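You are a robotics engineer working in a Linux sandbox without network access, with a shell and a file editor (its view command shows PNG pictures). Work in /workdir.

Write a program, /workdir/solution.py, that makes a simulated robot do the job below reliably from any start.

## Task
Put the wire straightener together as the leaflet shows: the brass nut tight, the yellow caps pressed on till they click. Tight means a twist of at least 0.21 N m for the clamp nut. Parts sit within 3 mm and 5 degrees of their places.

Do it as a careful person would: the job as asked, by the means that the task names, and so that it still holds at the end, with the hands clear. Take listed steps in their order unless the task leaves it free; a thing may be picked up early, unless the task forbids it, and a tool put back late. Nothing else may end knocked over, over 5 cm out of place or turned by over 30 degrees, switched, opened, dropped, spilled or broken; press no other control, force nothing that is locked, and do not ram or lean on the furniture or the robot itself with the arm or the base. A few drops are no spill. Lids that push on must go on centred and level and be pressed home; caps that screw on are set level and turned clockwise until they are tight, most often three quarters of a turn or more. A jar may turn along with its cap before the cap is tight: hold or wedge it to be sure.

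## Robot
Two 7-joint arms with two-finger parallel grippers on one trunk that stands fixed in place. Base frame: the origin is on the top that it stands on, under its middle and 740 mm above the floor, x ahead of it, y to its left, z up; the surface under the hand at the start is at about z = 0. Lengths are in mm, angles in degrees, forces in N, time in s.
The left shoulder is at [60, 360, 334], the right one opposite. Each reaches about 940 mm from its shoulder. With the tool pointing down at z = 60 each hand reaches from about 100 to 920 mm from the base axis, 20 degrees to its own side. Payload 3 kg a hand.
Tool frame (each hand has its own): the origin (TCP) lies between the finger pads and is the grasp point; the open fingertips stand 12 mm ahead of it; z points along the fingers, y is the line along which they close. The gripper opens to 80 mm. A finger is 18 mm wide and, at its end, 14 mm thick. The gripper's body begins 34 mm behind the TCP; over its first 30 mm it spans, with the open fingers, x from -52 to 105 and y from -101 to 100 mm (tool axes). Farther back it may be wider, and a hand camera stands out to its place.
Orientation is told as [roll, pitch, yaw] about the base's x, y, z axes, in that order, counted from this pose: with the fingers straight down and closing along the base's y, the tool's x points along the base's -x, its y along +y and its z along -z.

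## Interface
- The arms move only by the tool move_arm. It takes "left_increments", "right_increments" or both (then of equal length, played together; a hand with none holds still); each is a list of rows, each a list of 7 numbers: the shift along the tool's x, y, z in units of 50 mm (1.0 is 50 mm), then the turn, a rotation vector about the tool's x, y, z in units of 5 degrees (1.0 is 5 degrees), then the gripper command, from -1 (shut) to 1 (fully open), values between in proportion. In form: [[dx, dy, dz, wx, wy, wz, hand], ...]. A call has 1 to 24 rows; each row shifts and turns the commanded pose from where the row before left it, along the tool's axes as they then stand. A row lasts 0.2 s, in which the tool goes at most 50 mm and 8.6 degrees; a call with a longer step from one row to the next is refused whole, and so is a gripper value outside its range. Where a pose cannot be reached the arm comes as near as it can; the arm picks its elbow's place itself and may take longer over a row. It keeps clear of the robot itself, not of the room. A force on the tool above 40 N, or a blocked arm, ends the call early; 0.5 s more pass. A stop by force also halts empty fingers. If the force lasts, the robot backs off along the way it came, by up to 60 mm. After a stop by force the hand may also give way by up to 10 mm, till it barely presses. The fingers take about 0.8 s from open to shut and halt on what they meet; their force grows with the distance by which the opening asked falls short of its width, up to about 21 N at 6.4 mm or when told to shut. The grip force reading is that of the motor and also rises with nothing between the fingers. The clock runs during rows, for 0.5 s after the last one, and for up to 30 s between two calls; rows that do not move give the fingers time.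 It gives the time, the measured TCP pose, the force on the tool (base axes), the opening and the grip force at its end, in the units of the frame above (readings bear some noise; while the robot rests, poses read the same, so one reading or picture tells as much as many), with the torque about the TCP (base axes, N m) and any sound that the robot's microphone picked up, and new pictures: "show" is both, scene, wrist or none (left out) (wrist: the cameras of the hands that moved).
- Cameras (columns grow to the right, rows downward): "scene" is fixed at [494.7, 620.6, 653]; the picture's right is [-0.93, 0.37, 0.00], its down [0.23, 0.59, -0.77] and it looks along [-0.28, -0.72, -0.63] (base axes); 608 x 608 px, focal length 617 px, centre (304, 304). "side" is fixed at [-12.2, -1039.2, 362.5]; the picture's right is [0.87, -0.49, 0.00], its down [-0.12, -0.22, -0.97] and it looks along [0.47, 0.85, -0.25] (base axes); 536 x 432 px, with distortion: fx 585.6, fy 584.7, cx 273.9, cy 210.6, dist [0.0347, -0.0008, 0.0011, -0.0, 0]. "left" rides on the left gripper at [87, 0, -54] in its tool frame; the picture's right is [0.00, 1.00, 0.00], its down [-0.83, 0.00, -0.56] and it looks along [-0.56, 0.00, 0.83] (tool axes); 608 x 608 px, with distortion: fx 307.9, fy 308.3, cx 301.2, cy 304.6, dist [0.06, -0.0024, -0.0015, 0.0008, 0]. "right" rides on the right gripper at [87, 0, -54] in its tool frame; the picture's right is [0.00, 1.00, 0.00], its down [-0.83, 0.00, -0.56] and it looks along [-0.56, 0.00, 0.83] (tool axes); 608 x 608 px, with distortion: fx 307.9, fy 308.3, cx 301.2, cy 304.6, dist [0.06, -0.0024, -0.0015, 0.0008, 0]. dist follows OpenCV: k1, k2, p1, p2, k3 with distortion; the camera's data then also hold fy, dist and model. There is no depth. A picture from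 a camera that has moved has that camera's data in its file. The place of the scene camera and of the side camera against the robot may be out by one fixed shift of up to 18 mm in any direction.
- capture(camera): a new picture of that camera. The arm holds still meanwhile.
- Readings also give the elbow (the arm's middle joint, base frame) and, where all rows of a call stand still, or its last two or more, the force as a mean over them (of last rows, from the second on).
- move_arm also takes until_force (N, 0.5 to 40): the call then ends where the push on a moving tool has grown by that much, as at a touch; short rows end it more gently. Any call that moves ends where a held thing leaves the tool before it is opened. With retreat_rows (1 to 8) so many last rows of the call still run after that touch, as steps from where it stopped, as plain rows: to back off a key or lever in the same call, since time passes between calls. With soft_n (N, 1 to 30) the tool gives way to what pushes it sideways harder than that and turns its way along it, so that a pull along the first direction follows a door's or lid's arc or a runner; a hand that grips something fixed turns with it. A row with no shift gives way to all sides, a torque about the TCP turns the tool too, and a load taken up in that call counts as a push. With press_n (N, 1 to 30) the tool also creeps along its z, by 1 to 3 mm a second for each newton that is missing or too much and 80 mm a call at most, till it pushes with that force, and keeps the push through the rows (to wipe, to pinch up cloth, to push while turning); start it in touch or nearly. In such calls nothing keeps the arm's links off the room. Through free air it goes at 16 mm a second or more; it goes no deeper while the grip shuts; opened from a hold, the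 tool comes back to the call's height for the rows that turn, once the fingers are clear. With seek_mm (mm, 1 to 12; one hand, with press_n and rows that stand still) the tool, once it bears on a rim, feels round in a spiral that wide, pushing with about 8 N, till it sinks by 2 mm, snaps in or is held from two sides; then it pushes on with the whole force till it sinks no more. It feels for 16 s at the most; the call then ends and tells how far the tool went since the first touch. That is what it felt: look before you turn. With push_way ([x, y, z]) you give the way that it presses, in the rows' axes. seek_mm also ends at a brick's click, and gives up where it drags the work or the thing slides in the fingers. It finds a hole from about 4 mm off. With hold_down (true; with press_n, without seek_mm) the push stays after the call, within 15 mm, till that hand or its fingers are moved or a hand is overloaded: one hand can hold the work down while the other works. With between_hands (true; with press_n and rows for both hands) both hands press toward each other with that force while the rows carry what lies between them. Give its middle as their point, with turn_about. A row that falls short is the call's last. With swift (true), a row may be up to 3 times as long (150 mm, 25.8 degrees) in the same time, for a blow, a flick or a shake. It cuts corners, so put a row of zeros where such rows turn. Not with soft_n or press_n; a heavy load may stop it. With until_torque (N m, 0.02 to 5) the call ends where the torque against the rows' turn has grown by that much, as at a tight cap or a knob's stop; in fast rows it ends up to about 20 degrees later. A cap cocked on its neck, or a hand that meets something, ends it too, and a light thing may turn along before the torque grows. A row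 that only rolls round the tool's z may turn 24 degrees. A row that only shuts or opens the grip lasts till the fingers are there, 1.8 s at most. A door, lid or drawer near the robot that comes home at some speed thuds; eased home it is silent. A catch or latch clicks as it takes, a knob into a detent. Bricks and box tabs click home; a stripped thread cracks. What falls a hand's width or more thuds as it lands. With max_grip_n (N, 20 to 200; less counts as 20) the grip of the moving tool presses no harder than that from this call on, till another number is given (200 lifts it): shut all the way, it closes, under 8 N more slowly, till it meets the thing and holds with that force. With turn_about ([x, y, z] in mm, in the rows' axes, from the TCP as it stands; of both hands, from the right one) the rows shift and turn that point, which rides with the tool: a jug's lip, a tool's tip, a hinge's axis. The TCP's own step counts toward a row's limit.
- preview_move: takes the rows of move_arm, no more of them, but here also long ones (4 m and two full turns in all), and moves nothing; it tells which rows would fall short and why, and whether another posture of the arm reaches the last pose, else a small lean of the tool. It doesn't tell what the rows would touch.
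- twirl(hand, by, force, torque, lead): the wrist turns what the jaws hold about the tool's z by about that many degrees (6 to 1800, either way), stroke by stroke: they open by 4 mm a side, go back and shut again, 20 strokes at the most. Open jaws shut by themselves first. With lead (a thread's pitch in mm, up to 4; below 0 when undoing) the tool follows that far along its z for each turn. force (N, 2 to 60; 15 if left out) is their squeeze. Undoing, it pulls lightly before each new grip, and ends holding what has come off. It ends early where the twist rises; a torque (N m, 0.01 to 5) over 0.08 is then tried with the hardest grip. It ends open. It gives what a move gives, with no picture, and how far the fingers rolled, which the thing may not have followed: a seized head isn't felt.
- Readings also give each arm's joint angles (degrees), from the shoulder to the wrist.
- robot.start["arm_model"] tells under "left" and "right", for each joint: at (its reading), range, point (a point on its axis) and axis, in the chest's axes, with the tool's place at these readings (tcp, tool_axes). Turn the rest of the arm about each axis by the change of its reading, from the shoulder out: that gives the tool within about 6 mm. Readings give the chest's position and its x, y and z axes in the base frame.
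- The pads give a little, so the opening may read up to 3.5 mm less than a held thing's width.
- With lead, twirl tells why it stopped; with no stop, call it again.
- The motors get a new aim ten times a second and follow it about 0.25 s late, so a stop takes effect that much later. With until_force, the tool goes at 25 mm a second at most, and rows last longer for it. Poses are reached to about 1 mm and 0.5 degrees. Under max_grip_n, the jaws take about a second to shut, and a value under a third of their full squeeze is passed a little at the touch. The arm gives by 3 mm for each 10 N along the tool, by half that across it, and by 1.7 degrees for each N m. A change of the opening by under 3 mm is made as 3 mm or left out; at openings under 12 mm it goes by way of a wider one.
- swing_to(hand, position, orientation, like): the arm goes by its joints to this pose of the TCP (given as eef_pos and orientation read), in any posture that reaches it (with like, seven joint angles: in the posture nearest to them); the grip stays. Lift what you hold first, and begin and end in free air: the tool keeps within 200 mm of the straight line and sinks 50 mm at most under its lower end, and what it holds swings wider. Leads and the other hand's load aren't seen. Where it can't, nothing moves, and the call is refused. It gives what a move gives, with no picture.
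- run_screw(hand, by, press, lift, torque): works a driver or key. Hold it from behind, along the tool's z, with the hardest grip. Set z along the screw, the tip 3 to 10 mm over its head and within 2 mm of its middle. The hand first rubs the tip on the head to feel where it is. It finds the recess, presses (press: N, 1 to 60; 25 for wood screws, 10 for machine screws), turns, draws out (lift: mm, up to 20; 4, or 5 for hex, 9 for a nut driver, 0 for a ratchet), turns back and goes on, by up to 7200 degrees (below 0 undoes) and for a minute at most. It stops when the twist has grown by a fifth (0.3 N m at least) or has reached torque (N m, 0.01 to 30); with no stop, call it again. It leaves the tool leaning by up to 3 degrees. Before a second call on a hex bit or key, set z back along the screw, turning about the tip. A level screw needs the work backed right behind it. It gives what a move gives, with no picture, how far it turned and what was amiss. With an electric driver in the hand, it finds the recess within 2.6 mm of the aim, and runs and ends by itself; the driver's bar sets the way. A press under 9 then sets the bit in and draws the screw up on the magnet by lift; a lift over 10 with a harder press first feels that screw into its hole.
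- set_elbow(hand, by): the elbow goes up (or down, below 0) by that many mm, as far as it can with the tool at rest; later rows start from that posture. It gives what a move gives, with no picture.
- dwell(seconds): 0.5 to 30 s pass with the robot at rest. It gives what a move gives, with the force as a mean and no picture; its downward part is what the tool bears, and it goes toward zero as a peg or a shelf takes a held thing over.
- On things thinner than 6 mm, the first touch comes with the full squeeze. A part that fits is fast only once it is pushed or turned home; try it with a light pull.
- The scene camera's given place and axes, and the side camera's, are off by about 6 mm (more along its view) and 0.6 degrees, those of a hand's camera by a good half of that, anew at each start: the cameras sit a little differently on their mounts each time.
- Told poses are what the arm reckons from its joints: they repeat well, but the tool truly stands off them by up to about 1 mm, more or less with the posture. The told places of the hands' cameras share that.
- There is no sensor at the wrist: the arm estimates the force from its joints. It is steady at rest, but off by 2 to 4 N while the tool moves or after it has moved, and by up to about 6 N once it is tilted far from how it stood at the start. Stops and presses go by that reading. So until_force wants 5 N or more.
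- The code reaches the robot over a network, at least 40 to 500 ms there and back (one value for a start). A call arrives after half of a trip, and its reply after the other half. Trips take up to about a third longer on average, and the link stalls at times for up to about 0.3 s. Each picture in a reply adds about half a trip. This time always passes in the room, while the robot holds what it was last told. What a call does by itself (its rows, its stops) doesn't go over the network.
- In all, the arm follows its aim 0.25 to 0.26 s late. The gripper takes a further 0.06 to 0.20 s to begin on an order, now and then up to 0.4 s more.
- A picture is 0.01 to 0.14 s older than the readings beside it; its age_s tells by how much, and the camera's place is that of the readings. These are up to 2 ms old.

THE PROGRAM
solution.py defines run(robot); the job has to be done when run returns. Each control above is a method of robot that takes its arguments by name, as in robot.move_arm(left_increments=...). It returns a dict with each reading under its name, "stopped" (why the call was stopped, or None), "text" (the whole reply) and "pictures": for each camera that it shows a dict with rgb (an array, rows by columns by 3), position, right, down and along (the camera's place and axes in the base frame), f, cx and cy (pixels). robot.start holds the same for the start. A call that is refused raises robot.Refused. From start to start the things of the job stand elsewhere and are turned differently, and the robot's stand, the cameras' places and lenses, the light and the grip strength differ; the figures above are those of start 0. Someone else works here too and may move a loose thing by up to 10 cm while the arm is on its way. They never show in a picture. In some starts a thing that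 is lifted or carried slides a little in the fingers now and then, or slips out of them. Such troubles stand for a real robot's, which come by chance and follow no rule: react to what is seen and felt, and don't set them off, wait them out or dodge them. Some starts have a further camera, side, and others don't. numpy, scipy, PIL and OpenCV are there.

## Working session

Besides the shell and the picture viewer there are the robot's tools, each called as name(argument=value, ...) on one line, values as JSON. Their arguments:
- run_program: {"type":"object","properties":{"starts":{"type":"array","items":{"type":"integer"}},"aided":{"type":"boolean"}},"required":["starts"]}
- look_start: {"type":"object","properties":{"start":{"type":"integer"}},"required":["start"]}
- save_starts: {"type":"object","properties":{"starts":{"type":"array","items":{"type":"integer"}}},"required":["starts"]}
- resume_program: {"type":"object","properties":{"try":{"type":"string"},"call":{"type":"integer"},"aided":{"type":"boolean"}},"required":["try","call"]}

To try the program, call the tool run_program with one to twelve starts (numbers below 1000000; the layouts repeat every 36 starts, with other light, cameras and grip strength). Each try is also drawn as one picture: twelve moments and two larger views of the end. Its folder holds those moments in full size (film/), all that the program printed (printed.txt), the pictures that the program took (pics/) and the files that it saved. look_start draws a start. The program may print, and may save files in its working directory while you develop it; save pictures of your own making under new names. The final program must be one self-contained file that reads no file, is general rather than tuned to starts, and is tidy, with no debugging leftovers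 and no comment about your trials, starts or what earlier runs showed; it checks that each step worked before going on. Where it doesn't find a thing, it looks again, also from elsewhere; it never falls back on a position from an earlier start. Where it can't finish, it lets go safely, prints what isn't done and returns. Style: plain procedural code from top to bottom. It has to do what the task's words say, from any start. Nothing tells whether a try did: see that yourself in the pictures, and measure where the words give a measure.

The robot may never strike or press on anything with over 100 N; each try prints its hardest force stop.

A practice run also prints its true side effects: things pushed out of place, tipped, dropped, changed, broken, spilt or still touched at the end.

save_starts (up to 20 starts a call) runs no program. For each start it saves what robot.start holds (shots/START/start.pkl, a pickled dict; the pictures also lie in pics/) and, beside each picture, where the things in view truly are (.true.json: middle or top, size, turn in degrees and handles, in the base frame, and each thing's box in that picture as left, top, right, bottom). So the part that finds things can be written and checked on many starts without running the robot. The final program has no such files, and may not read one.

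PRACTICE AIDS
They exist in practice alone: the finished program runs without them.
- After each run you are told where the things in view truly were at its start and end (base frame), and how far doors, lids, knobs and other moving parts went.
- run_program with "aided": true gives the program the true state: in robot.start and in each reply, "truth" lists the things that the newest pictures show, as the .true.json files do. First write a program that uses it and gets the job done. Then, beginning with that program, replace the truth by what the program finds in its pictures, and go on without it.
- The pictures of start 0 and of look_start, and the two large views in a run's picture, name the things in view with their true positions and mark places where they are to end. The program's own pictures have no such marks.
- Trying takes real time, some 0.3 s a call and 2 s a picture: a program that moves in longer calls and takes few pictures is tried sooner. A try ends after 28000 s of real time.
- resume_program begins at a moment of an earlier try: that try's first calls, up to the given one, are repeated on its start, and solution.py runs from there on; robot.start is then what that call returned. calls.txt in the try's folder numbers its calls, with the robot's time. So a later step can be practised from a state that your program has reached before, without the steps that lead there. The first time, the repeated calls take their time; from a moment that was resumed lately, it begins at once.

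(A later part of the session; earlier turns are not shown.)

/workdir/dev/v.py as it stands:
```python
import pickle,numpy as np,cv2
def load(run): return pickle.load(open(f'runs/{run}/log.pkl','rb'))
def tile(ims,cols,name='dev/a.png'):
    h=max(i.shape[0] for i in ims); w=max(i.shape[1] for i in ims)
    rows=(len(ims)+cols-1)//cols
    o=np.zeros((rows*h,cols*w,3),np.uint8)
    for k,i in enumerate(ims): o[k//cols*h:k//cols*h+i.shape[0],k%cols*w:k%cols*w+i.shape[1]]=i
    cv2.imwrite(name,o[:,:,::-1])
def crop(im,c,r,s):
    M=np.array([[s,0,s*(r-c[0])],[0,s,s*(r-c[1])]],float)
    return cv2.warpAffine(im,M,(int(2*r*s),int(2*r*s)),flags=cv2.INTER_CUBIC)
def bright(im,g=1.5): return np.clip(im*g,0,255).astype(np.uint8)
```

```bash
cd /workdir; ls; ls runs | tail -30; cat runs/035_start60/dbg.txt | head -150
```

```text
__pycache__
dev
pics
runs
shots
solution.py
src
start0
033_start42
033_start43
033_start44
033_start48
033_start49
033_start50
034_start51
034_start52
034_start53
034_start54
034_start55
034_start56
034_start57
034_start58
034_start59
034_start60
034_start61
034_start62
035_start53
035_start60
035_start63
035_start64
035_start65
035_start66
035_start67
035_start68
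035_start69
035_start70
035_start71
035_start72
  35    38    mount right [-3.2 -1.6 -0.4  0.1 -0.3 -0.1] rms 0.15
  66    75    mount left [ 1.1 -0.7  1.5 -0.1  0.1  0.1] rms 0.24
  73    85   plan slide (0, 0) right 26 [ 479. -384.    0.] lean 0 w 74 80 z 28 
  79    95     relocate slide (0, 0) 0.87 [-4.9  1.   0.   0.1]
  81    98     relocate slide (0, 0) 0.83 [-0.1  0.1 -0.3  0. ]
  83   102     grip 73.8 20.9
  87   107     in hand 0.72 [-0.1 -0.1 -0.1  0.   0.  -0.1] 73.8
  87   107     plate 0.6 [-0.9  0.3 -0.2  0.   0.  -0.1]
  89   109     plate 0.58 [-0.6  0.4 -0.5  0.1  0.1 -0.2]
  91   112       ! stopped in row 6 (right hand): the force on the tool changed by as much as was asked; the commanded pose now l []
  92   114     rest [  0.8   0.8 -16.9] [-5.0, -1.6, 6.2]
  93   117       ! stopped in row 8 (right hand): it sank and bears again, or is held from two sides; the commanded pose is now t []
  93   117     seek [0.9 0.2 0.5] [0.1, -1.0, -1.6]
  96   119     plate 0.59 [-0.7  0.4 -0.1  0.1  0.  -0.1]
  96   119     seen slide 0.9 [-0.4  0.3  0.1]
  96   119   plan nut (0, 0) right 100 [ 263. -444.    0.] lean 0 w 31 55 z 31 
 104   131     relocate nut (0, 0) 0.66 [-0.3  0.6  0.1  0. ]
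 106   134     relocate nut (0, 0) 0.78 [-0.1  0.2  0.1  0. ]
 108   138     grip 30.8 20.8
 117   150     in hand 0.64 [-0.  -0.   0.1  0.  -0.  -0. ] 30.8
 117   150     plate 0.73 [-0.8  0.5 -0.4  0.1 -0.2 -0. ]
 119   153     plate 0.69 [-0.9  0.5 -0.4  0.2 -0.1 -0. ]
 122   156     rest [-0.5 -0.4 -9. ] [3.2, -3.7, 6.4]
 123   220     twirl 1070.0 7
 124   220     plate 0.46 [-0.9  0.8 -0.7 -0.1 -0.   0.1]
 124   220     seen nut 0.64 [ 0.3 -0.1  4.2]
 126   283     twirl 900.0 6
 127   283     plate 0.46 [-0.8  0.5 -0.7 -0.1 -0.1  0. ]
 127   283     seen nut 0.63 [ 0.3 -0.2  1.2]
 129   346     twirl 419.0 7
 130   346     plate 0.61 [-1.1  0.3 -0.4  0.1  0.1  0.1]
 130   346     seen nut 0.61 [ 0.3 -0.3  0.2]
 132   419     twirl 840.0 8
 133   419     plate 0.44 [-0.8  0.9 -0.4 -0.  -0.  -0.1]
 133   419     seen nut 0.58 [ 0.2 -0.1  0.3]
 135   490     twirl 721.0 6
 136   490     plate 0.46 [-0.7  0.6 -0.9 -0.1  0.  -0.1]
 136   490     seen nut 0.61 [ 0.4 -0.2  0.6]
 138   558     twirl 721.0 7
 139   558     plate 0.48 [-0.7  0.4 -0.6 -0.1 -0.1  0. ]
 139   558     seen nut 0.62 [ 0.3 -0.1  0.5]
 141   595       ! the grip shut on nothing []
 141   595     twirl 180.0 2
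 142   595     plate 0.56 [-0.8  0.5 -0.6 -0.1  0.1 -0.1]
 142   595     seen nut 1.0 [0.1 0.  0.5]
 143   597       ! stopped in row 7 (right hand): the force on the tool passed its limit at 44 N (the readings are from after the []
 144   599       ! the jaws are shut, and hold nothing []
 144   599     twirl 0.0 0
 145   599     plate 0.55 [-0.8  0.4 -0.6 -0.2  0.1  0. ]
 145   599     seen nut 0.94 [ 0.  -0.   0.5]
 146   601       ! stopped in row 7 (right hand): the force on the tool passed its limit at 45 N (the readings are from after the []
 149   603     plate 0.52 [-0.4  0.3 -0.4 -0.1  0.  -0.1]
 149   603     seen nut 0.57 [-0.  -0.1  0.5]
 182   643     looked round 6 {'nut': 1}
 192   655     looked round 2 {'nut': 1}
 192   655     found roller (0, 0) [199. -33.   0.] 0 0.92
 192   655     suspect nut [359. -53.  33.] 4.9
 222   692     looked round 6 {'nut': 1}
 222   692     stray nut [359. -49.  24.] 167 [-30. 135.] 0.73
 222   692   plan nut stray right 354 [359. -49.  24.] lean 0 w 43 67 z 49 [440.   0.]
 230   710     grip 31.5 21.2
 231   711       ! stopped in row 2 (right hand): the force on the tool passed its limit at 40 N (the readings are from after the []
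 232   713       ! stopped (right hand): the force on the tool passed its limit at 48 N (the readings are from after the stop); t []
 232   713     way barred False [ 44.  15.   1. 145.  -1.  20. -42.]
 233   714       ! stopped (right hand): the force on the tool passed its limit at 42 N (the readings are from after the stop); t []
 235   717       ! stopped (right hand): the held thing left the tool; the commanded pose is now the measured one []
 235   717   LOST nut [379. -25.  71.] 0.0
 267   755     looked round 6 {'nut': 1}
 277   767     looked round 2 {'nut': 1}
 277   767     found roller (0, 0) [199. -33.   0.] 0 0.91
 277   767     suspect nut [359. -51.  29.] 5.4
 307   804     looked round 6 {'nut': 1}
 307   804     stray nut [359. -51.  23.] 171 [ 49. 122.] 0.71
 307   804   plan nut stray right 361 [359. -51.  23.] lean 0 w 34 58 z 47 [440.   0.]
 317   825     grip 31.5 20.7
 318   826       ! stopped in row 3 (right hand): the force on the tool passed its limit at 40 N (the readings are from after the []
 319   827       ! stopped (right hand): the force on the tool passed its limit at 47 N (the readings are from after the stop); t []
 319   827     way barred False [ 44.  17.   1. 144.  -1.  19. -83.]
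 320   828       ! stopped (right hand): the force on the tool passed its limit at 45 N (the readings are from after the stop); t []
 321   830   LOST nut [373. -57.  76.] 0.0
 355   869     looked round 6 {'nut': 1}
 355   869     suspect nut [359. -48.  33.] 5.2
 385   906     looked round 6 {'nut': 1}
 385   906     stray nut [359. -49.  28.] -178 [-122.  114.] 0.73
 385   906   plan nut stray left 368 [359. -49.  28.] lean 0 w 35 59 z 56 [440.   0.]
 395   929     grip 31.1 21.7
 396   930       ! stopped in row 3 (left hand): the held thing left the tool; the commanded pose is now the measured one []
 397   931   LOST nut [359. -48. 105.] 0.0
 431   972     looked round 6 {'nut': 1}
 431   972     suspect nut [359. -50.  30.] 5.2
 461  1008     looked round 6 {'nut': 1}
 461  1008     stray nut [360. -49.  33.] 163 [-140.  114.] 0.78
 461  1008   plan nut stray left 335 [360. -49.  33.] lean 0 w 31 55 z 56 [440.   0.]
 467  1024     grip 31.1 20.9
 468  1026       ! stopped in row 3 (left hand): the force on the tool passed its limit at 40 N (the readings are from after the  []
 469  1027   LOST nut [358. -49.  76.] 0.0
 504  1069     looked round 6 {'nut': 1}
 504  1069     suspect nut [358. -48.  36.] 5.1
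 534  1105     looked round 6 {'nut': 1}
 534  1105     stray nut [362. -50.  34.] 161 [-48. 111.] 0.76
 534  1105   plan nut stray left 339 [362. -50.  34.] lean 0 w 31 55 z 56 [440.   0.]
 545  1128     grip 31.5 20.8
 546  1130       ! stopped in row 3 (left hand): the force on the tool passed its limit at 40 N (the readings are from after the  []
 547  1131   LOST nut [360. -50.  76.] 0.0
 582  1173     looked round 6 {'nut': 1}
 582  1173     suspect nut [358. -48.  30.] 5.5
 612  1209     looked round 6 {'nut': 1}
 612  1209     stray nut [359. -50.  32.] 154 [ 39. 115.] 0.77
 612  1209   plan nut stray right 360 [359. -50.  32.] lean 0 w 35 59 z 55 [440.   0.]
 623  1234     grip 31.1 20.6
 624  1235       ! stopped in row 3 (right hand): the force on the tool passed its limit at 40 N (the readings are from after the []
 625  1236   LOST nut [358. -49.  76.] 0.0
 658  1276     looked round 6 {'nut': 1}
 668  1287     looked round 2 {'nut': 1}
 668  1287     found roller (0, 0) [199. -33.   0.] 0 0.91
 668  1287     suspect nut [359. -50.  30.] 5.5
 698  1324     looked round 6 {'nut': 1}
 698  1324     stray nut [359. -51.  30.] 30 [ 6. 68.] 0.71
 698  1324   plan nut stray right 344 [359. -51.  30.] lean 0 w 44 68 z 52 [440.   0.]
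 705  1340     grip 31.1 21.1
 706  1341       ! stopped in row 2 (right hand): the force on the tool passed its limit at 40 N (the readings are from after the []
 707  1342       ! stopped (right hand): the force on the tool passed its limit at 46 N (the readings are from after the stop); t []
 708  1344   LOST nut [378. -32.  64.] 0.0
 740  1382     looked round 6 {'nut': 1}
 750  1393     looked round 2 {'nut': 1}
 750  1393     found roller (0, 0) [199. -33.   0.] 0 0.91
 750  1393     suspect nut [358. -51.  36.] 5.1
 780  1430     looked round 6 {'nut': 1}
 780  1430     stray nut [361. -50.  30.] -161 [-81. 107.] 0.72
 780  1430   plan nut stray left 356 [361. -50.  30.] lean 0 w 45 69 z 51 [440.   0.]
 790  1451     grip 31.1 20.9
 791  1452       ! stopped in row 3 (left hand): the force on the tool passed its limit at 40 N (the readings are from after the  []
 792  1453       ! stopped (left hand): the force on the tool passed its limit at 45 N (the readings are from after the stop); th []
 792  1453     way barred False [ 43.  19.   0. 133.   0.  28. -17.]
 794  1456       ! stopped (left hand): the force on the tool passed its limit at 40 N (the readings are from after the stop); th []
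 794  1456     way barred False [ 43.  19.   0. 133.   0.  28. -47.]
 795  1458       ! stopped (left hand): the force on the tool passed its limit at 40 N (the readings are from after the stop); th []
 795  1458     way barred False [ 54.  21.  -1. 132.  -0.  28. -24.]
 796  1459       ! stopped (left hand): the force on the tool passed its limit at 51 N (the readings are from after the stop); th []
 796  1459     way barred False [ 52.  21.  -1. 133.   0.  27.  -4.]
 797  1460       ! stopped (left hand): the force on the tool passed its limit at 50 N (the readings are from after the stop); th []
 797  1460     way barred False [ 49.  20.  -0. 133.   0.  27.  16.]
 798  1462       ! stopped (left hand): the held thing left the tool; the commanded pose is now the measured one []
 798  1462   LOST nut [375. -36.  90.] 0.0
 831  1500     looked round 6 {'nut': 1}
 831  1500     suspect nut [358. -51.  30.] 5.4
 861  1536     looked round 6 {'nut': 1}
 861  1536     stray nut [359. -49.  33.] 157 [-132.  114.] 0.75
 861  1536   plan nut stray left 352 [359. -49.  33.] lean 0 w 35 59 z 56 [440.   0.]
 867  1550     grip 31.1 21.2
```

```bash
cd /workdir; wc -l src/*.py; cat src/70_handle.py
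```

```text
  161 src/10_head.py
  348 src/20_arm.py
  235 src/30_see.py
  250 src/40_find.py
   92 src/50_survey.py
  200 src/60_plan.py
  266 src/70_handle.py
  141 src/90_run.py
 1693 total


# ---------------------------------------------------------------- taking and putting down

def refute(part):
    """Gives up a belief about a part, so that the next search doesn't come to the same one."""
    S.refuted.append(part)
    forget(part)


def relocate(view, part):
    """Measures a loose part anew; tells whether it still lies about where and how it did."""
    before = new_part(part.kind, part.pose, part.lie)
    take_stock(view)
    if not alike(before, part) or all(p is not part for p in S.loose):
        return False
    view.screens = obstacles(part)
    shape = shape_of(view, before, before.pose)
    starts = before.pose, turned_toward(part, part.pose, before.pose)
    part.pose, share = starts[1], 1.0
    if len(find_edges(view, shape, before.pose, 1)[0]) >= 15:
        doubt = [3, 3, 0.4, 0, 0, 3 * (len(turns_of(part)) <= 2)]
        part.pose, share = max((fit(view, shape, start, doubt, [12, 7, 4, 2]) for start in starts), key=lambda f: f[1])
        print('    relocate', part.kind, part.lie, round(share, 2), step_between(before.pose, part.pose).round(1)[[0, 1, 2, 5]]) #D
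    if share < (0.45 if part.lie == UPRIGHT else 0.35):
        refute(part)
        return False
    return True


def load_of(part):
    """A held part as balls in the tool frame."""
    solid = solid_of(part)
    spans = [np.linspace(a + 6, b - 6, 2 + int((b - a) / 20)) for a, b in zip(solid.min(0), solid.max(0))]
    balls = grid(*spans, [7])
    return np.c_[apply(np.linalg.inv(part.grip), balls[:, :3]), balls[:, 3]]


def holding(part):
    return abs(width(part.hand) - part.width) < 4


def reach_for(plan):
    """Brings the open fingers round the plan's part by eye; tells whether they got there."""
    hand, part, way = plan.hand, plan.part, plan.take
    for back in (28, 0):
        if not is_stray(part) and not relocate(look(hand), part):
            print('    not as thought', part.kind, part.lie) #D
            return False
        line = np.array([part.pose @ frame(yaw=way.turn) @ plan.grip.pose @ frame(z=-h) for h in (back, 0, 14, 28)])
        if hand_room(line, way.opening, obstacles(part)) < -1:
            print('    no room') #D
            return False
        stopped = move(hand, line[0], 15, until_force=12)
        if stopped or np.linalg.norm(step_between(tool_pose(hand), line[0])[:3]) > 3.5:
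            print('    fell short', step_between(tool_pose(hand), line[0]).round(1)) #D
            S.shunned.append((hand, way.q))
            S.wariness += 0 if stopped else 3
            if stopped and part.lie != UPRIGHT:
                refute(part)
            return False
    return True


def take(plan):
    """Picks the plan's part up; tells whether it is in the hand."""
    hand, part, way = plan.hand, plan.part, plan.take
    park(OTHER[hand])
    set_jaws(hand, way.opening)
    if not travel(hand, way.q):
        return False
    hover = tool_pose(hand)
    if reach_for(plan):
        set_jaws(hand, 0)
        print('    grip', width(hand), S.reading[hand + '_grip_force']) #D
        part.hand, part.grip, part.width = hand, frame(yaw=way.turn) @ plan.grip.pose, width(hand)
        forget(part)
        least, most = (plan.grip.width - 5, plan.grip.width + 2) if plan.seat else (6, plan.grip.width + 8)
        if least < part.width < most:
            S.held = [part]
        else:
            set_jaws(hand, way.opening)
    move(hand, hover)
    return bool(S.held) and holding(part)


def in_hand(view, part):
    """Measures how a held part sits in the fingers: sunk between them or, failing that, also shifted or tipped."""
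    loose = [2, 0.7, 1, 0.1, 1.5, 1.0 * (part.kind == "slide")]
    sliding = loose if part.kind == "slide" else [0, 0.7, 1.5, 0, 0, 0]
    trials = [(sunk, 0, sliding, 0) for sunk in (0, 3, 6, 9)]
    trials += [(sunk, tipped, loose, 0.2) for tipped in (0, 7, -7, 16, -16, 26, -26) for sunk in (0, 4)]
    best, pose = 0.35, view.tool @ np.linalg.inv(part.grip)
    for sunk, tipped, doubt, handicap in trials:
        start = view.tool @ frame(z=sunk, pitch=tipped) @ np.linalg.inv(part.grip)
        fitted, share = fit(view, shape_of(view, part, start), start, doubt, [8, 5, 3, 2], part.grip)
        if share - handicap > best + 0.05:
            best, pose = share - handicap, fitted
        if best > 0.7:
            break
    print('    in hand', round(best, 2), step_between(np.eye(4), np.linalg.inv(view.tool) @ pose @ part.grip).round(1), width(view.hand)) #D
    part.grip = np.linalg.inv(pose) @ view.tool


def let_go(part):
    """Opens the jaws a little and backs the hand out of reach of everything."""
    hand = part.hand
    set_jaws(hand, min(80, part.width + 7))
    S.held = []
    tool = tool_pose(hand)
    move(hand, tool @ frame(z=min(-30, (tool[2, 3] - CARRY_HEIGHT - 12) / -tool[2, 2])))


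def put_down(part, way):
    """Sets a held part down on the table; tells whether it got there."""
    hand = part.hand
    if not travel(hand, way.q):
        return False
    if not is_stray(part):
        in_hand(look(hand), part)
    goal = way.line[0]
    low = apply(goal @ np.linalg.inv(part.grip), solid_of(part))[:, 2].min()
    if not move(hand, raised(goal, 8 - low), 15, until_force=12):
        move(hand, raised(goal, -12 - low), 2.5, until_force=6)
    if not holding(part):
        return False
    print('    put', (tool_pose(hand)[2, 3] - goal[2, 3]).round(1), low.round(1)) #D
    let_go(part)
    return True


def set_aside(part):
    """Gets rid of a held part on a free place; tells whether that worked."""
    for _ in range(3):
        way = holding(part) and way_to_spot(part.hand, part, new_grip(part.grip, part.width, (0,)))
        if way and put_down(part, way):
            return True
    return False


# ---------------------------------------------------------------- fitting parts

# How far above its seat a part first meets the plate's fittings, and how far above it comes to rest.
ENTRY = {"slide": 25.0, "nut": 12.0, "roller": 25.0, "cap": 9.0, "guide": 12.0}
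REST = {"slide": 0.0, "nut": 8.0, "roller": 0.0, "cap": 1.8, "guide": 0.0}
PITCH = 1.25


def plate_in(view):
    """The plate's pose as this picture shows it, with the parts that are on it."""
    into_plate = np.linalg.inv(S.plate)
    shape = SHAPES["plate"] + [(apply(into_plate @ part.pose, corners), colour, least)
                               for part in S.fitted for corners, colour, least in shape_of(view, part, part.pose)]
    pose, share = fit(view, shape, S.plate, [1.5, 1.5, 1, 0.15, 0.15, 0.3], [6, 3, 2])
    print('    plate', round(share, 2), step_between(S.plate, pose).round(1)) #D
    return pose


def height_over(hand, goal):
    return tool_pose(hand)[2, 3] - goal[2, 3]


def lower_onto(part, seat):
    """Lines the held part up with its seat by eye and lowers it; tells whether it went on."""
    hand, kind = part.hand, part.kind
    for first in (True, False):
        view = look(hand)
        if first:
            in_hand(view, part)
        cover(view, view.hidden, apply(view.tool @ np.linalg.inv(part.grip), solid_of(part)), 4)
        goal = plate_in(view) @ seat @ part.grip
        if move(hand, raised(goal, ENTRY[kind] + 5), 12, until_force=15) or not holding(part):
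            return False
    move(hand, raised(goal, REST[kind] + 2), 4, until_force=12)
    press(hand, 8, 6)
    print('    rest', step_between(goal, tool_pose(hand)).round(1)[:3], S.reading[hand + '_wrist_force']) #D
    if holding(part) and height_over(hand, goal) > REST[kind] + 2:
        press(hand, 10, seek_mm=4)
        print('    seek', step_between(goal, tool_pose(hand)).round(1)[:3], S.reading[hand + '_wrist_force']) #D
    return holding(part) and height_over(hand, goal) < REST[kind] + 2


def height_seen(hand, kind, seat, guess):
    """How far above its seat a picture shows a part, if it clearly does, and the seat's pose in that picture."""
    view = look(hand)
    seat = plate_in(view) @ seat
    view.screens = obstacles()
    shape = shape_of(view, new_part(kind, seat), seat)
    pose, share = fit(view, shape, raised(seat, guess), [0.3, 0.3, 4, 0, 0, 0], [10, 6, 4, 2])
    print('    seen', kind, round(share, 2), step_between(seat, pose).round(1)[:3]) #D
    return (step_between(seat, pose)[2] if share > 0.4 else None), seat


def push_home(hand, kind, seat, force):
    """Presses on a part's top with the fingertips; tells how far above its seat it then stands."""
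    top = frame(-17, 0, 12) if kind == "slide" else frame(z=HEIGHT[kind])
    touch = frame(*(seat @ top)[:3, 3], yaw_of(tool_pose(hand))) @ frame(z=12) @ DOWN
    move(hand, raised(touch, 25))
    set_jaws(hand, 16 if kind == "roller" else 0)
    move(hand, raised(touch, 5), 5, until_force=12)
    press(hand, 8, 6)
    if height_over(hand, touch) > -4:
        press(hand, min(force, 30))
        if force > 30:
            play(hand, [[0, 0, 0.02, 0, 0, 0]] * 6)
    height = height_over(hand, touch)
    print('    pushed', kind, force, round(height, 1), S.reading[hand + '_wrist_force']) #D
    move(hand, raised(touch, 25))
    set_jaws(hand, 45)
    return height


def tighten(part, seat):
    """Runs the nut down its thread; tells whether the twist rose as asked with the nut on the slide."""
    hand, height, torque = part.hand, REST["nut"], 0.35
    for _ in range(8):
        stopped = note_reply(S.robot.twirl(hand=hand, by=1800, force=15, torque=torque, lead=PITCH)) or ""
        S.opening[hand] = width(hand)
        print('    twirl', S.reading['fingers rolled'], S.reading['strokes']) #D
        if height < 0.6:
            torque = max(0.27, torque - 0.04)
        height = max(0, height - PITCH * abs(S.reading["fingers rolled"]) / 360)
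        seen, place = height_seen(hand, "nut", seat, height)
        height = height if seen is None else seen
        if "torque asked" in stopped and height < 1.5:
            return True
        move(hand, frame(*raised(place, height + 31)[:3, 3], yaw_of(tool_pose(hand))) @ DOWN, 3)
        if "torque asked" in stopped:
            note_reply(S.robot.twirl(hand=hand, by=-360, force=15, lead=-PITCH))
    return False


def bring_to_seat(part, seat, way):
    """Sets a held part on its seat; tells whether it got there."""
    hand = part.hand
    if not travel(hand, way.q):
        return False
    hover = tool_pose(hand)
    turned = turned_toward(part, seat, np.linalg.inv(S.plate) @ hover @ np.linalg.inv(part.grip))
    S.clicked = False
    for _ in range(3):
        if lower_onto(part, turned):
            return True
        move(hand, hover, 10)
        if not holding(part):
            break
    return False


def make_fast(part, seat):
    """Screws or presses a part home as its kind needs and lets go of it; tells whether it then sits right."""
    hand, kind = part.hand, part.kind
    tight = kind != "nut" or tighten(part, seat)
    if kind == "cap":
        press(hand, 30)
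        print('    pressed', S.reading[hand + '_wrist_force']) #D
    let_go(part)
    forces, allowed = ((30, 40, 40, 15), 2.0) if kind == "cap" else ((15,), 1.2)
    for force in forces:
        height, place = height_seen(hand, kind, seat, 0)
        if height is not None and abs(height) < allowed and (S.clicked or kind != "cap"):
            break
        height = push_home(hand, kind, place, force)
        if height < -4:
            break
    return tight and abs(height) < 2.3 and (S.clicked or kind != "cap")
```

```bash
cd /workdir; cat src/90_run.py
```

```text
# ---------------------------------------------------------------- the job

def all_found():
    return not any(map(missing, COUNT))


def look_round(hand, place, least=0):
    """Takes stock round a place: from so many sides nearby, or from higher up till no part is missing."""
    views = []
    for wrist, tilt in ((-45, 0), (45, 0), (-135, 0), (-135, 30), (-45, 30), (45, 30)):
        for eye in (hand, OTHER[hand]):
            wanted = len(views) < least if least else not all_found()
            view = wanted and look_at(eye, place, 150 if least else 250, wrist, tilt)
            if view:
                hand = eye
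                take_stock(view)
                views.append(view)
                break
    print('    looked round', len(views), {k: missing(k) for k in COUNT if missing(k)}) #D
    return views


def note_stray(views):
    """Measures a missing part that these pictures show askew or on the plate, from all sides."""
    for kind in filter(missing, COUNT):
        part = find_stray(views, kind, (40, -640, -6), (680, 640, 80), 6, 0.8)
        if part:
            print('    suspect', kind, part.pose[:3, 3].round(), round(part.score * len(views), 1)) #D
            nearby, middle = look_round(views[-1].hand, part.pose, 6), part.pose[:3, 3]
            part = missing(kind) and find_stray(nearby, kind, middle - 90, middle + 90, 2.5, 0.25 * len(nearby))
        if part:
            S.loose.append(part)
            print('    stray', kind, part.pose[:3, 3].round(), round(yaw_of(part.pose)), np.round(part.lie), round(part.score, 2)) #D


def find_again(hand):
    """Looks for what has been moved or has fallen, and at each such part from two sides."""
    known, view = list(S.loose), look(hand)
    take_stock(view)
    views = [view] + look_round(hand, view.tool)
    for part in [p for p in S.loose if all(p is not k for k in known)]:
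        views += look_round(hand, part.pose, 2)
        print('    found', part.kind, part.lie, part.pose[:3, 3].round(), round(yaw_of(part.pose)), round(part.score, 2)) #D
    note_stray(views)
    S.refuted = []


def search(kind):
    """Looks all over the table and the plate for a part of this kind."""
    views = []
    for hand in HANDS:
        views += sweep(hand, SWEEP + WIDER_SWEEP, lambda: not missing(kind))
    if missing(kind):
        note_stray(views + look_round(HANDS[0], S.plate))


def empty_hand(part):
    """Frees the hand after a mishap; what is still in it is put on a free place or, failing that, set down below."""
    hand = part.hand
    play(hand, np.zeros((4, 6)))
    part.width = max(width(hand), 10)
    if not set_aside(part):
        if holding(part):
            _mark('trouble') #D
            move(hand, raised(tool_pose(hand), 12 - tool_pose(hand)[2, 3]), 4, until_force=6)
        print('  LOST', part.kind, tool_pose(hand)[:3, 3].round(), width(hand)) #D
        let_go(part)
        set_jaws(hand, 60)
        _mark('lost%d' % sum('LOST' in l for l in _TXT)) #D


def install(kind, seat):
    """Fits a part of this kind on its seat, moving or turning it first where that is needed; tells whether it did."""
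    S.shunned, S.wariness = [], 2.0
    for attempt in range(14):
        S.whim = min(15.0 * attempt, 60.0)
        if not any(part.kind == kind for part in S.loose):
            search(kind)
        if not any(part.kind == kind for part in S.loose):
            _mark('notfound') #D
            return False
        plan = make_plan(kind, seat)
        if plan is None:
            print('  no plan') #D
            _mark('noplan') #D
            if S.wariness <= -2:
                return False
            S.shunned, S.wariness = [], -2.0
            continue
        hand, part = plan.hand, plan.part
        print('  plan', part.kind, 'stray' if is_stray(part) else part.lie, hand, round(plan.cost), part.pose[:3, 3].round(), 'lean', round(np.degrees(np.arccos(min(1, -plan.grip.pose[2, 2])))), 'w', round(plan.grip.width), round(plan.take.opening), 'z', round(plan.take.line[0][2, 3]), '' if plan.seat else plan.put.line[0][:2, 3].round()) #D
        if take(plan):
            if not plan.seat:
                put_down(part, plan.put)
            elif bring_to_seat(part, seat, plan.put) and make_fast(part, seat):
                S.fitted.append(new_part(kind, S.plate @ seat))
                return True
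        if S.held:
            empty_hand(part)
        S.loose = [p for p in S.loose if not is_stray(p)]
        if not all_found():
            find_again(hand)
    return False


def begin(robot):
    S.robot, S.reading = robot, robot.start
    S.model = {h: {k: np.array(v) for k, v in robot.start["arm_model"][h].items()} for h in HANDS}
    S.chest = np.array(robot.start["chest position"], float)
    S.opening = {h: 80.0 for h in HANDS}
    S.mount = {h: told_mount(h) for h in HANDS}
    S.tint = {}
    S.random, S.whim, S.wariness = np.random.default_rng(0), 0.0, 2.0
    S.plate = S.leaflet = None
    S.loose, S.held, S.fitted = [], [], []
    S.clicked, S.shunned, S.refuted = False, [], []


def assemble():
    """Goes through the leaflet's steps; returns what is amiss, if anything."""
    while len(S.fitted) < len(STEPS):
        kind, seat = STEPS[len(S.fitted)]
        _mark('step%d' % len(S.fitted)) #D
        if not install(kind, frame(*seat)):
            return f"the {kind} could not be fitted; {len(STEPS) - len(S.fitted)} parts are not in place"
    return None


def run(robot):
    begin(robot)
    try:
        trouble = survey() or assemble()
    except robot.Refused as refusal:
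        trouble = f"a call was refused ({refusal}); {len(STEPS) - len(S.fitted)} parts are not in place"
        for part in S.held:
            empty_hand(part)
    for hand in HANDS:
        park(hand)
    print(f"Not done: {trouble}." if trouble else "The wire straightener is assembled.")
```

```bash
cd /workdir; cat dev/txt.py; python3 dev/txt.py 035_start60 123 126 129 132 135 138 141 143 144 | cut -c1-900
```

```text
import sys; sys.path.insert(0,'dev')
from v import *
run=sys.argv[1]; want=list(map(int,sys.argv[2:])); n=0
for name,kw,r in load(run)[1:]:
    if name=='note' or isinstance(r,str): continue
    n+=1
    if n in want: print(n,name,{k:v for k,v in kw.items() if 'incr' not in k}); print(r['text'])
123 twirl {'hand': 'right', 'by': 1800, 'force': 15, 'torque': 0.35, 'lead': 1.25}
clock: 220.4
left_eef_pos: [312.3, 315.6, 617.1]
left_orientation: [0.1, 0.1, -29.8]
left_wrist_force: [0.2, 1.6, 0.2]
left_mean force: [0.34, 1.64, 0.16]
left_torque: [-0.05, 0.02, -0.07]
left_gripper_width: 80.1
left_grip_force: 0.0
left_joint angles: [9.9, -44.9, 0.1, 115.1, 0.0, 109.9, -19.9]
left_elbow: [-101.9, 388.1, 615.9]
right_eef_pos: [359.8, -50.0, 64.4]
right_orientation: [0.0, -0.2, -95.7]
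right_wrist_force: [0.3, -1.2, -1.3]
right_mean force: [0.31, -1.07, -1.78]
right_torque: [0.28, -0.03, -0.14]
right_gripper_width: 47.9
right_grip_force: 0.1
right_joint angles: [83.7, 18.2, -32.0, 148.1, 30.3, 18.9, 119.8]
right_elbow: [122.0, -201.1, 612.1]
chest position: [0.1, -0.0, 333.9]
chest axes: [[1.0, 0.0, 0.0], [0.0, 1.0, 0.0], [0.0, 0.0, 1.0]]
fingers rolled: 1070.0
strokes: 7
126 twirl {'hand': 'right', 'by': 1800, 'force': 15, 'torque': 0.35, 'lead': 1.25}
clock: 283.2
left_eef_pos: [312.3, 315.6, 617.1]
left_orientation: [0.0, 0.1, -29.8]
left_wrist_force: [0.5, 1.7, 0.4]
left_mean force: [0.5, 1.68, 0.26]
left_torque: [-0.11, 0.11, -0.02]
left_gripper_width: 80.1
left_grip_force: 0.1
left_joint angles: [9.9, -44.9, 0.1, 115.1, 0.0, 109.9, -19.9]
left_elbow: [-101.9, 388.1, 615.9]
right_eef_pos: [359.9, -49.1, 60.7]
right_orientation: [0.0, -0.4, -95.9]
right_wrist_force: [1.1, -0.2, 0.0]
right_mean force: [1.16, -0.2, 0.1]
right_torque: [0.01, 0.11, -0.32]
right_gripper_width: 47.9
right_grip_force: 0.0
right_joint angles: [82.8, 18.9, -30.9, 147.7, 30.7, 18.7, 119.8]
right_elbow: [122.9, -197.0, 609.9]
chest position: [0.1, -0.0, 333.9]
chest axes: [[1.0, 0.0, 0.0], [0.0, 1.0, 0.0], [0.0, 0.0, 1.0]]
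fingers rolled: 900.0
strokes: 6
129 twirl {'hand': 'right', 'by': 1800, 'force': 15, 'torque': 0.35, 'lead': 1.25}
clock: 346.3
left_eef_pos: [312.3, 315.6, 617.1]
left_orientation: [0.0, 0.1, -29.8]
left_wrist_force: [1.8, 1.7, 0.2]
left_mean force: [1.64, 1.62, 0.05]
left_torque: [-0.06, 0.36, -0.04]
left_gripper_width: 80.1
left_grip_force: 0.2
left_joint angles: [9.9, -44.9, 0.1, 115.1, 0.0, 109.9, -19.9]
left_elbow: [-101.9, 388.1, 615.9]
right_eef_pos: [359.6, -50.0, 59.1]
right_orientation: [0.2, -0.3, 26.3]
right_wrist_force: [0.1, -0.4, 0.2]
right_mean force: [0.05, -0.11, 0.21]
right_torque: [0.1, -0.01, -0.06]
right_gripper_width: 47.9
right_grip_force: 0.1
right_joint angles: [41.1, 15.7, 4.0, 149.6, -4.1, 14.4, 22.7]
right_elbow: [179.9, -247.0, 615.9]
chest position: [0.1, -0.0, 333.9]
chest axes: [[1.0, 0.0, 0.0], [0.0, 1.0, 0.0], [0.0, 0.0, 1.0]]
fingers rolled: 419.0
strokes: 7
132 twirl {'hand': 'right', 'by': 1800, 'force': 15, 'torque': 0.35, 'lead': 1.25}
clock: 418.7
left_eef_pos: [312.4, 315.6, 617.1]
left_orientation: [0.0, 0.1, -29.8]
left_wrist_force: [1.6, 1.6, 0.1]
left_mean force: [1.61, 1.58, 0.01]
left_torque: [-0.09, 0.4, -0.13]
left_gripper_width: 80.1
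left_grip_force: 0.0
left_joint angles: [9.9, -44.9, 0.1, 115.1, 0.0, 109.9, -19.9]
left_elbow: [-101.9, 388.1, 615.9]
right_eef_pos: [360.4, -52.3, 62.3]
right_orientation: [-0.2, -0.6, -95.3]
right_wrist_force: [0.8, -1.6, 0.5]
right_mean force: [0.07, -1.69, 0.5]
right_torque: [0.22, 0.04, -0.38]
right_gripper_width: 47.9
right_grip_force: 0.1
right_joint angles: [83.0, 18.5, -31.5, 148.0, 29.8, 19.0, 119.6]
right_elbow: [123.1, -200.0, 611.0]
chest position: [0.1, -0.0, 333.9]
chest axes: [[1.0, 0.0, 0.0], [0.0, 1.0, 0.0], [0.0, 0.0, 1.0]]
fingers rolled: 840.0
strokes: 8
135 twirl {'hand': 'right', 'by': 1800, 'force': 15, 'torque': 0.31, 'lead': 1.25}
clock: 489.6
left_eef_pos: [312.3, 315.6, 617.1]
left_orientation: [0.1, 0.1, -29.8]
left_wrist_force: [1.5, 1.7, 0.0]
left_mean force: [1.63, 1.61, -0.06]
left_torque: [-0.11, 0.38, -0.08]
left_gripper_width: 80.1
left_grip_force: 0.0
left_joint angles: [9.9, -44.9, 0.1, 115.1, 0.0, 109.9, -19.9]
left_elbow: [-101.9, 388.1, 615.9]
right_eef_pos: [360.4, -48.6, 62.6]
right_orientation: [0.0, 1.0, -102.9]
right_wrist_force: [-0.7, -1.2, -0.4]
right_mean force: [-0.57, -1.44, -0.44]
right_torque: [0.22, 0.04, -0.32]
right_gripper_width: 47.9
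right_grip_force: 0.0
right_joint angles: [91.3, 20.7, -38.0, 147.2, 41.1, 19.9, 119.0]
right_elbow: [107.0, -185.9, 607.0]
chest position: [0.1, -0.0, 333.9]
chest axes: [[1.0, 0.0, 0.0], [0.0, 1.0, 0.0], [0.0, 0.0, 1.0]]
fingers rolled: 721.0
strokes: 6
138 twirl {'hand': 'right', 'by': 1800, 'force': 15, 'torque': 0.27, 'lead': 1.25}
clock: 558.5
left_eef_pos: [312.3, 315.6, 617.1]
left_orientation: [0.1, 0.1, -29.8]
left_wrist_force: [1.4, 1.4, 0.1]
left_mean force: [1.43, 1.49, 0.13]
left_torque: [-0.16, 0.34, -0.09]
left_gripper_width: 80.1
left_grip_force: 0.0
left_joint angles: [9.9, -45.0, 0.1, 115.1, 0.0, 109.9, -19.9]
left_elbow: [-101.9, 388.1, 615.9]
right_eef_pos: [359.5, -49.9, 63.7]
right_orientation: [0.0, 0.7, -101.6]
right_wrist_force: [1.0, -1.6, -1.7]
right_mean force: [0.91, -1.64, -1.62]
right_torque: [-0.04, 0.03, -0.19]
right_gripper_width: 47.9
right_grip_force: 0.0
right_joint angles: [91.9, 20.5, -38.6, 147.4, 40.5, 20.2, 118.1]
right_elbow: [106.1, -186.9, 607.2]
chest position: [0.1, -0.0, 333.9]
chest axes: [[1.0, 0.0, 0.0], [0.0, 1.0, 0.0], [0.0, 0.0, 1.0]]
fingers rolled: 721.0
strokes: 7
141 twirl {'hand': 'right', 'by': 1800, 'force': 15, 'torque': 0.27, 'lead': 1.25}
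clock: 594.6
left_eef_pos: [312.3, 315.6, 617.1]
left_orientation: [0.1, 0.1, -29.8]
left_wrist_force: [1.3, 1.3, 0.1]
left_mean force: [1.32, 1.14, 0.03]
left_torque: [-0.11, 0.33, -0.07]
left_gripper_width: 80.1
left_grip_force: 0.1
left_joint angles: [9.9, -44.9, 0.1, 115.1, 0.0, 109.9, -19.9]
left_elbow: [-101.9, 388.1, 615.9]
right_eef_pos: [350.9, -27.1, 60.0]
right_orientation: [0.2, 0.3, -67.0]
right_wrist_force: [0.1, 0.0, 0.2]
right_mean force: [0.0, -0.22, 0.22]
right_torque: [0.08, -0.03, -0.21]
right_gripper_width: 0.0
right_grip_force: 16.5
right_joint angles: [82.0, 19.5, -27.7, 146.2, 30.1, 18.4, 93.8]
right_elbow: [121.8, -193.0, 608.1]
chest position: [0.1, -0.0, 333.9]
chest axes: [[1.0, 0.0, 0.0], [0.0, 1.0, 0.0], [0.0, 0.0, 1.0]]
fingers rolled: 180.0
strokes: 2
stopped: the grip shut on nothing
143 move_arm {}
clock: 596.8
left_eef_pos: [312.4, 315.4, 617.1]
left_orientation: [0.0, 0.1, -29.8]
left_wrist_force: [0.8, 1.1, -0.1]
left_torque: [-0.07, 0.23, -0.09]
left_gripper_width: 80.1
left_grip_force: 0.0
left_joint angles: [9.9, -44.9, 0.1, 115.1, 0.0, 109.9, -19.9]
left_elbow: [-101.9, 388.1, 615.9]
right_eef_pos: [350.5, -27.3, 60.2]
right_orientation: [0.5, 0.8, -65.8]
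right_wrist_force: [-0.9, 1.5, 0.1]
right_torque: [-0.13, 0.19, -0.23]
right_gripper_width: 0.3
right_grip_force: 0.4
right_joint angles: [80.9, 19.2, -26.6, 146.5, 30.7, 17.7, 92.1]
right_elbow: [123.9, -195.0, 608.0]
right joints allow a turn about the tool's z of: [50.0, -360.0]
chest position: [0.1, -0.1, 333.9]
chest axes: [[1.0, -0.0001, 0.0], [0.0001, 1.0, 0.0], [0.0, 0.0, 1.0]]
stops so far: 1, the hardest at 44 N
stopped in row 7 (right hand): the force on the tool passed its limit at 44 N (the readings are from after the stop); the commanded pose is now the measured one
144 twirl {'hand': 'right', 'by': 1800, 'force': 15, 'torque': 0.27, 'lead': 1.25}
clock: 598.8
left_eef_pos: [312.4, 315.5, 617.0]
left_orientation: [0.0, 0.1, -29.8]
left_wrist_force: [0.9, 1.1, -0.1]
left_mean force: [0.87, 1.07, -0.04]
left_torque: [-0.07, 0.24, -0.11]
left_gripper_width: 80.1
left_grip_force: 0.0
left_joint angles: [9.9, -44.9, 0.1, 115.1, 0.0, 109.9, -19.9]
left_elbow: [-101.9, 388.1, 615.9]
right_eef_pos: [350.7, -27.2, 60.1]
right_orientation: [0.5, 0.8, -65.8]
right_wrist_force: [0.7, -0.6, -0.1]
right_mean force: [0.41, -0.23, 0.07]
right_torque: [-0.12, 0.2, -0.21]
right_gripper_width: 0.0
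right_grip_force: 0.1
right_joint angles: [80.9, 19.2, -26.6, 146.5, 30.7, 17.7, 92.0]
right_elbow: [124.0, -194.2, 607.9]
chest position: [0.1, -0.0, 333.9]
chest axes: [[1.0, 0.0, 0.0], [0.0, 1.0, 0.0], [0.0, 0.0, 1.0]]
stops so far: 1, the hardest at 44 N
fingers rolled: 0.0
strokes: 0
stopped: the jaws are shut, and hold nothing
```

```bash
cd /workdir; grep -h -A0 -E "twirl|seen nut" runs/03[345]_start*/dbg.txt | head -5; for d in runs/03[2345]_start*; do echo -n "$d: "; grep -E "twirl|seen nut" $d/dbg.txt | awk '{ if ($3=="twirl") printf "T%s/%s ", $4, $5; else printf "h%s ", $NF}' | tr -d ']'; echo; done
```

```text
 264   509     twirl 1080.0 7
--
 265   509     seen nut 0.56 [0.1 0.1 4. ]
 267   576     twirl 900.0 6
--
runs/032_start24: 
runs/033_start36: T1080.0/7 h T900.0/6 h0.9 T210.0/4 h0.1 h0.2 
runs/033_start37: 
runs/033_start38: T1110.0/7 h4.4 T900.0/6 h1.2 T135.0/4 h0.4 h0.1 
runs/033_start39: T1110.0/7 h3.6 T900.0/6 h0.5 T140.0/3 h0.1 h0.2 
runs/033_start40: T1030.0/7 h4.1 T900.0/6 h0.9 T389.0/5 h-0.1 h0.3 
runs/033_start41: T1100.0/7 h T900.0/6 h0.9 T786.0/7 h0.4 h0.5 
runs/033_start42: 
runs/033_start43: T1110.0/7 h4.1 T890.0/6 h T227.0/4 h0.2 h0.1 
runs/033_start44: T1070.0/7 h3.8 T900.0/6 h0.7 T209.0/4 h0.1 h0.1 
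runs/033_start48: T1050.0/7 h4.3 T900.0/6 h1.2 T381.0/5 h0.2 h0.1 
runs/033_start49: T1050.0/7 h T900.0/6 h T293.0/4 h-0.1 h0.3 
runs/033_start50: 
runs/034_start51: T1110.0/7 h3.6 T900.0/6 h0.5 T371.0/5 h0.4 h0.7 
runs/034_start52: T1070.0/7 h3.9 T900.0/6 h0.9 T261.0/4 h-0.1 h0.1 
runs/034_start53: T1100.0/7 h3.7 T900.0/6 h0.6 T374.0/5 h0.4 h0.7 
runs/034_start54: T1110.0/7 h3.9 T900.0/6 h0.7 T779.0/7 h0.1 T660.0/7 h0.1 T223.0/5 h0.4 h0.6 
runs/034_start55: T1060.0/7 h4.2 T900.0/6 h1.1 T253.0/4 h h0.2 
runs/034_start56: T1110.0/7 h3.8 T900.0/6 h0.7 T140.0/3 h0.1 h 
runs/034_start57: T1050.0/7 h3.9 T900.0/6 h0.8 T574.0/7 h0.4 h0.6 
runs/034_start58: T1110.0/7 h4.1 T900.0/6 h T150.0/3 h0.4 h0.7 
runs/034_start59: T1110.0/7 h3.5 T900.0/6 h0.4 T529.0/8 h0.3 T688.0/7 h T2.0/2 h0.1 h 
runs/034_start60: T1070.0/7 h T900.0/6 h0.9 T410.0/6 h0.3 h0.3 
runs/034_start61: T1110.0/7 h3.9 T900.0/6 h0.8 T845.0/8 h0.3 T295.0/7 h0.2 h0.2 
runs/034_start62: T1110.0/7 h3.8 T900.0/6 h0.7 T150.0/3 h0.4 h0.8 
runs/035_start53: T1090.0/7 h3.8 T900.0/6 h0.7 T184.0/4 h0.3 h0.6 
runs/035_start60: T1070.0/7 h4.2 T900.0/6 h1.2 T419.0/7 h0.2 T840.0/8 h0.3 T721.0/6 h0.6 T721.0/7 h0.5 T180.0/2 h0.5 T0.0/0 h0.5 h0.5 
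runs/035_start63: T1110.0/7 h3.8 T900.0/6 h0.6 T580.0/8 h0.2 h0.3 
runs/035_start64: T1110.0/7 h4.1 T900.0/6 h T140.0/3 h0.2 h0.6 
runs/035_start65: T1040.0/7 h3.4 T900.0/6 h0.4 T320.0/4 h0.1 h0.4 
runs/035_start66: T1120.0/7 h3.7 T900.0/6 h0.5 T209.0/4 h0.3 h0.4 
runs/035_start67: T1060.0/7 h4.2 T900.0/6 h1.1 T420.0/7 h-0.1 T840.0/6 h0.4 T400.0/6 h-0. h-0.1 
runs/035_start68: T1120.0/7 h4.1 T900.0/6 h0.9 T184.0/4 h0.1 h 
runs/035_start69: T1110.0/7 h4.2 T890.0/6 h1.1 T287.0/4 h0.2 h0.2 
runs/035_start70: T1110.0/7 h3.9 T900.0/6 h0.8 T626.0/8 h h-0.1 
runs/035_start71: T1100.0/7 h3.7 T900.0/6 h0.7 T135.0/3 h0.2 h0.3 
runs/035_start72: T1080.0/7 h4.2 T900.0/6 h T322.0/5 h0.2 h0.3 
```

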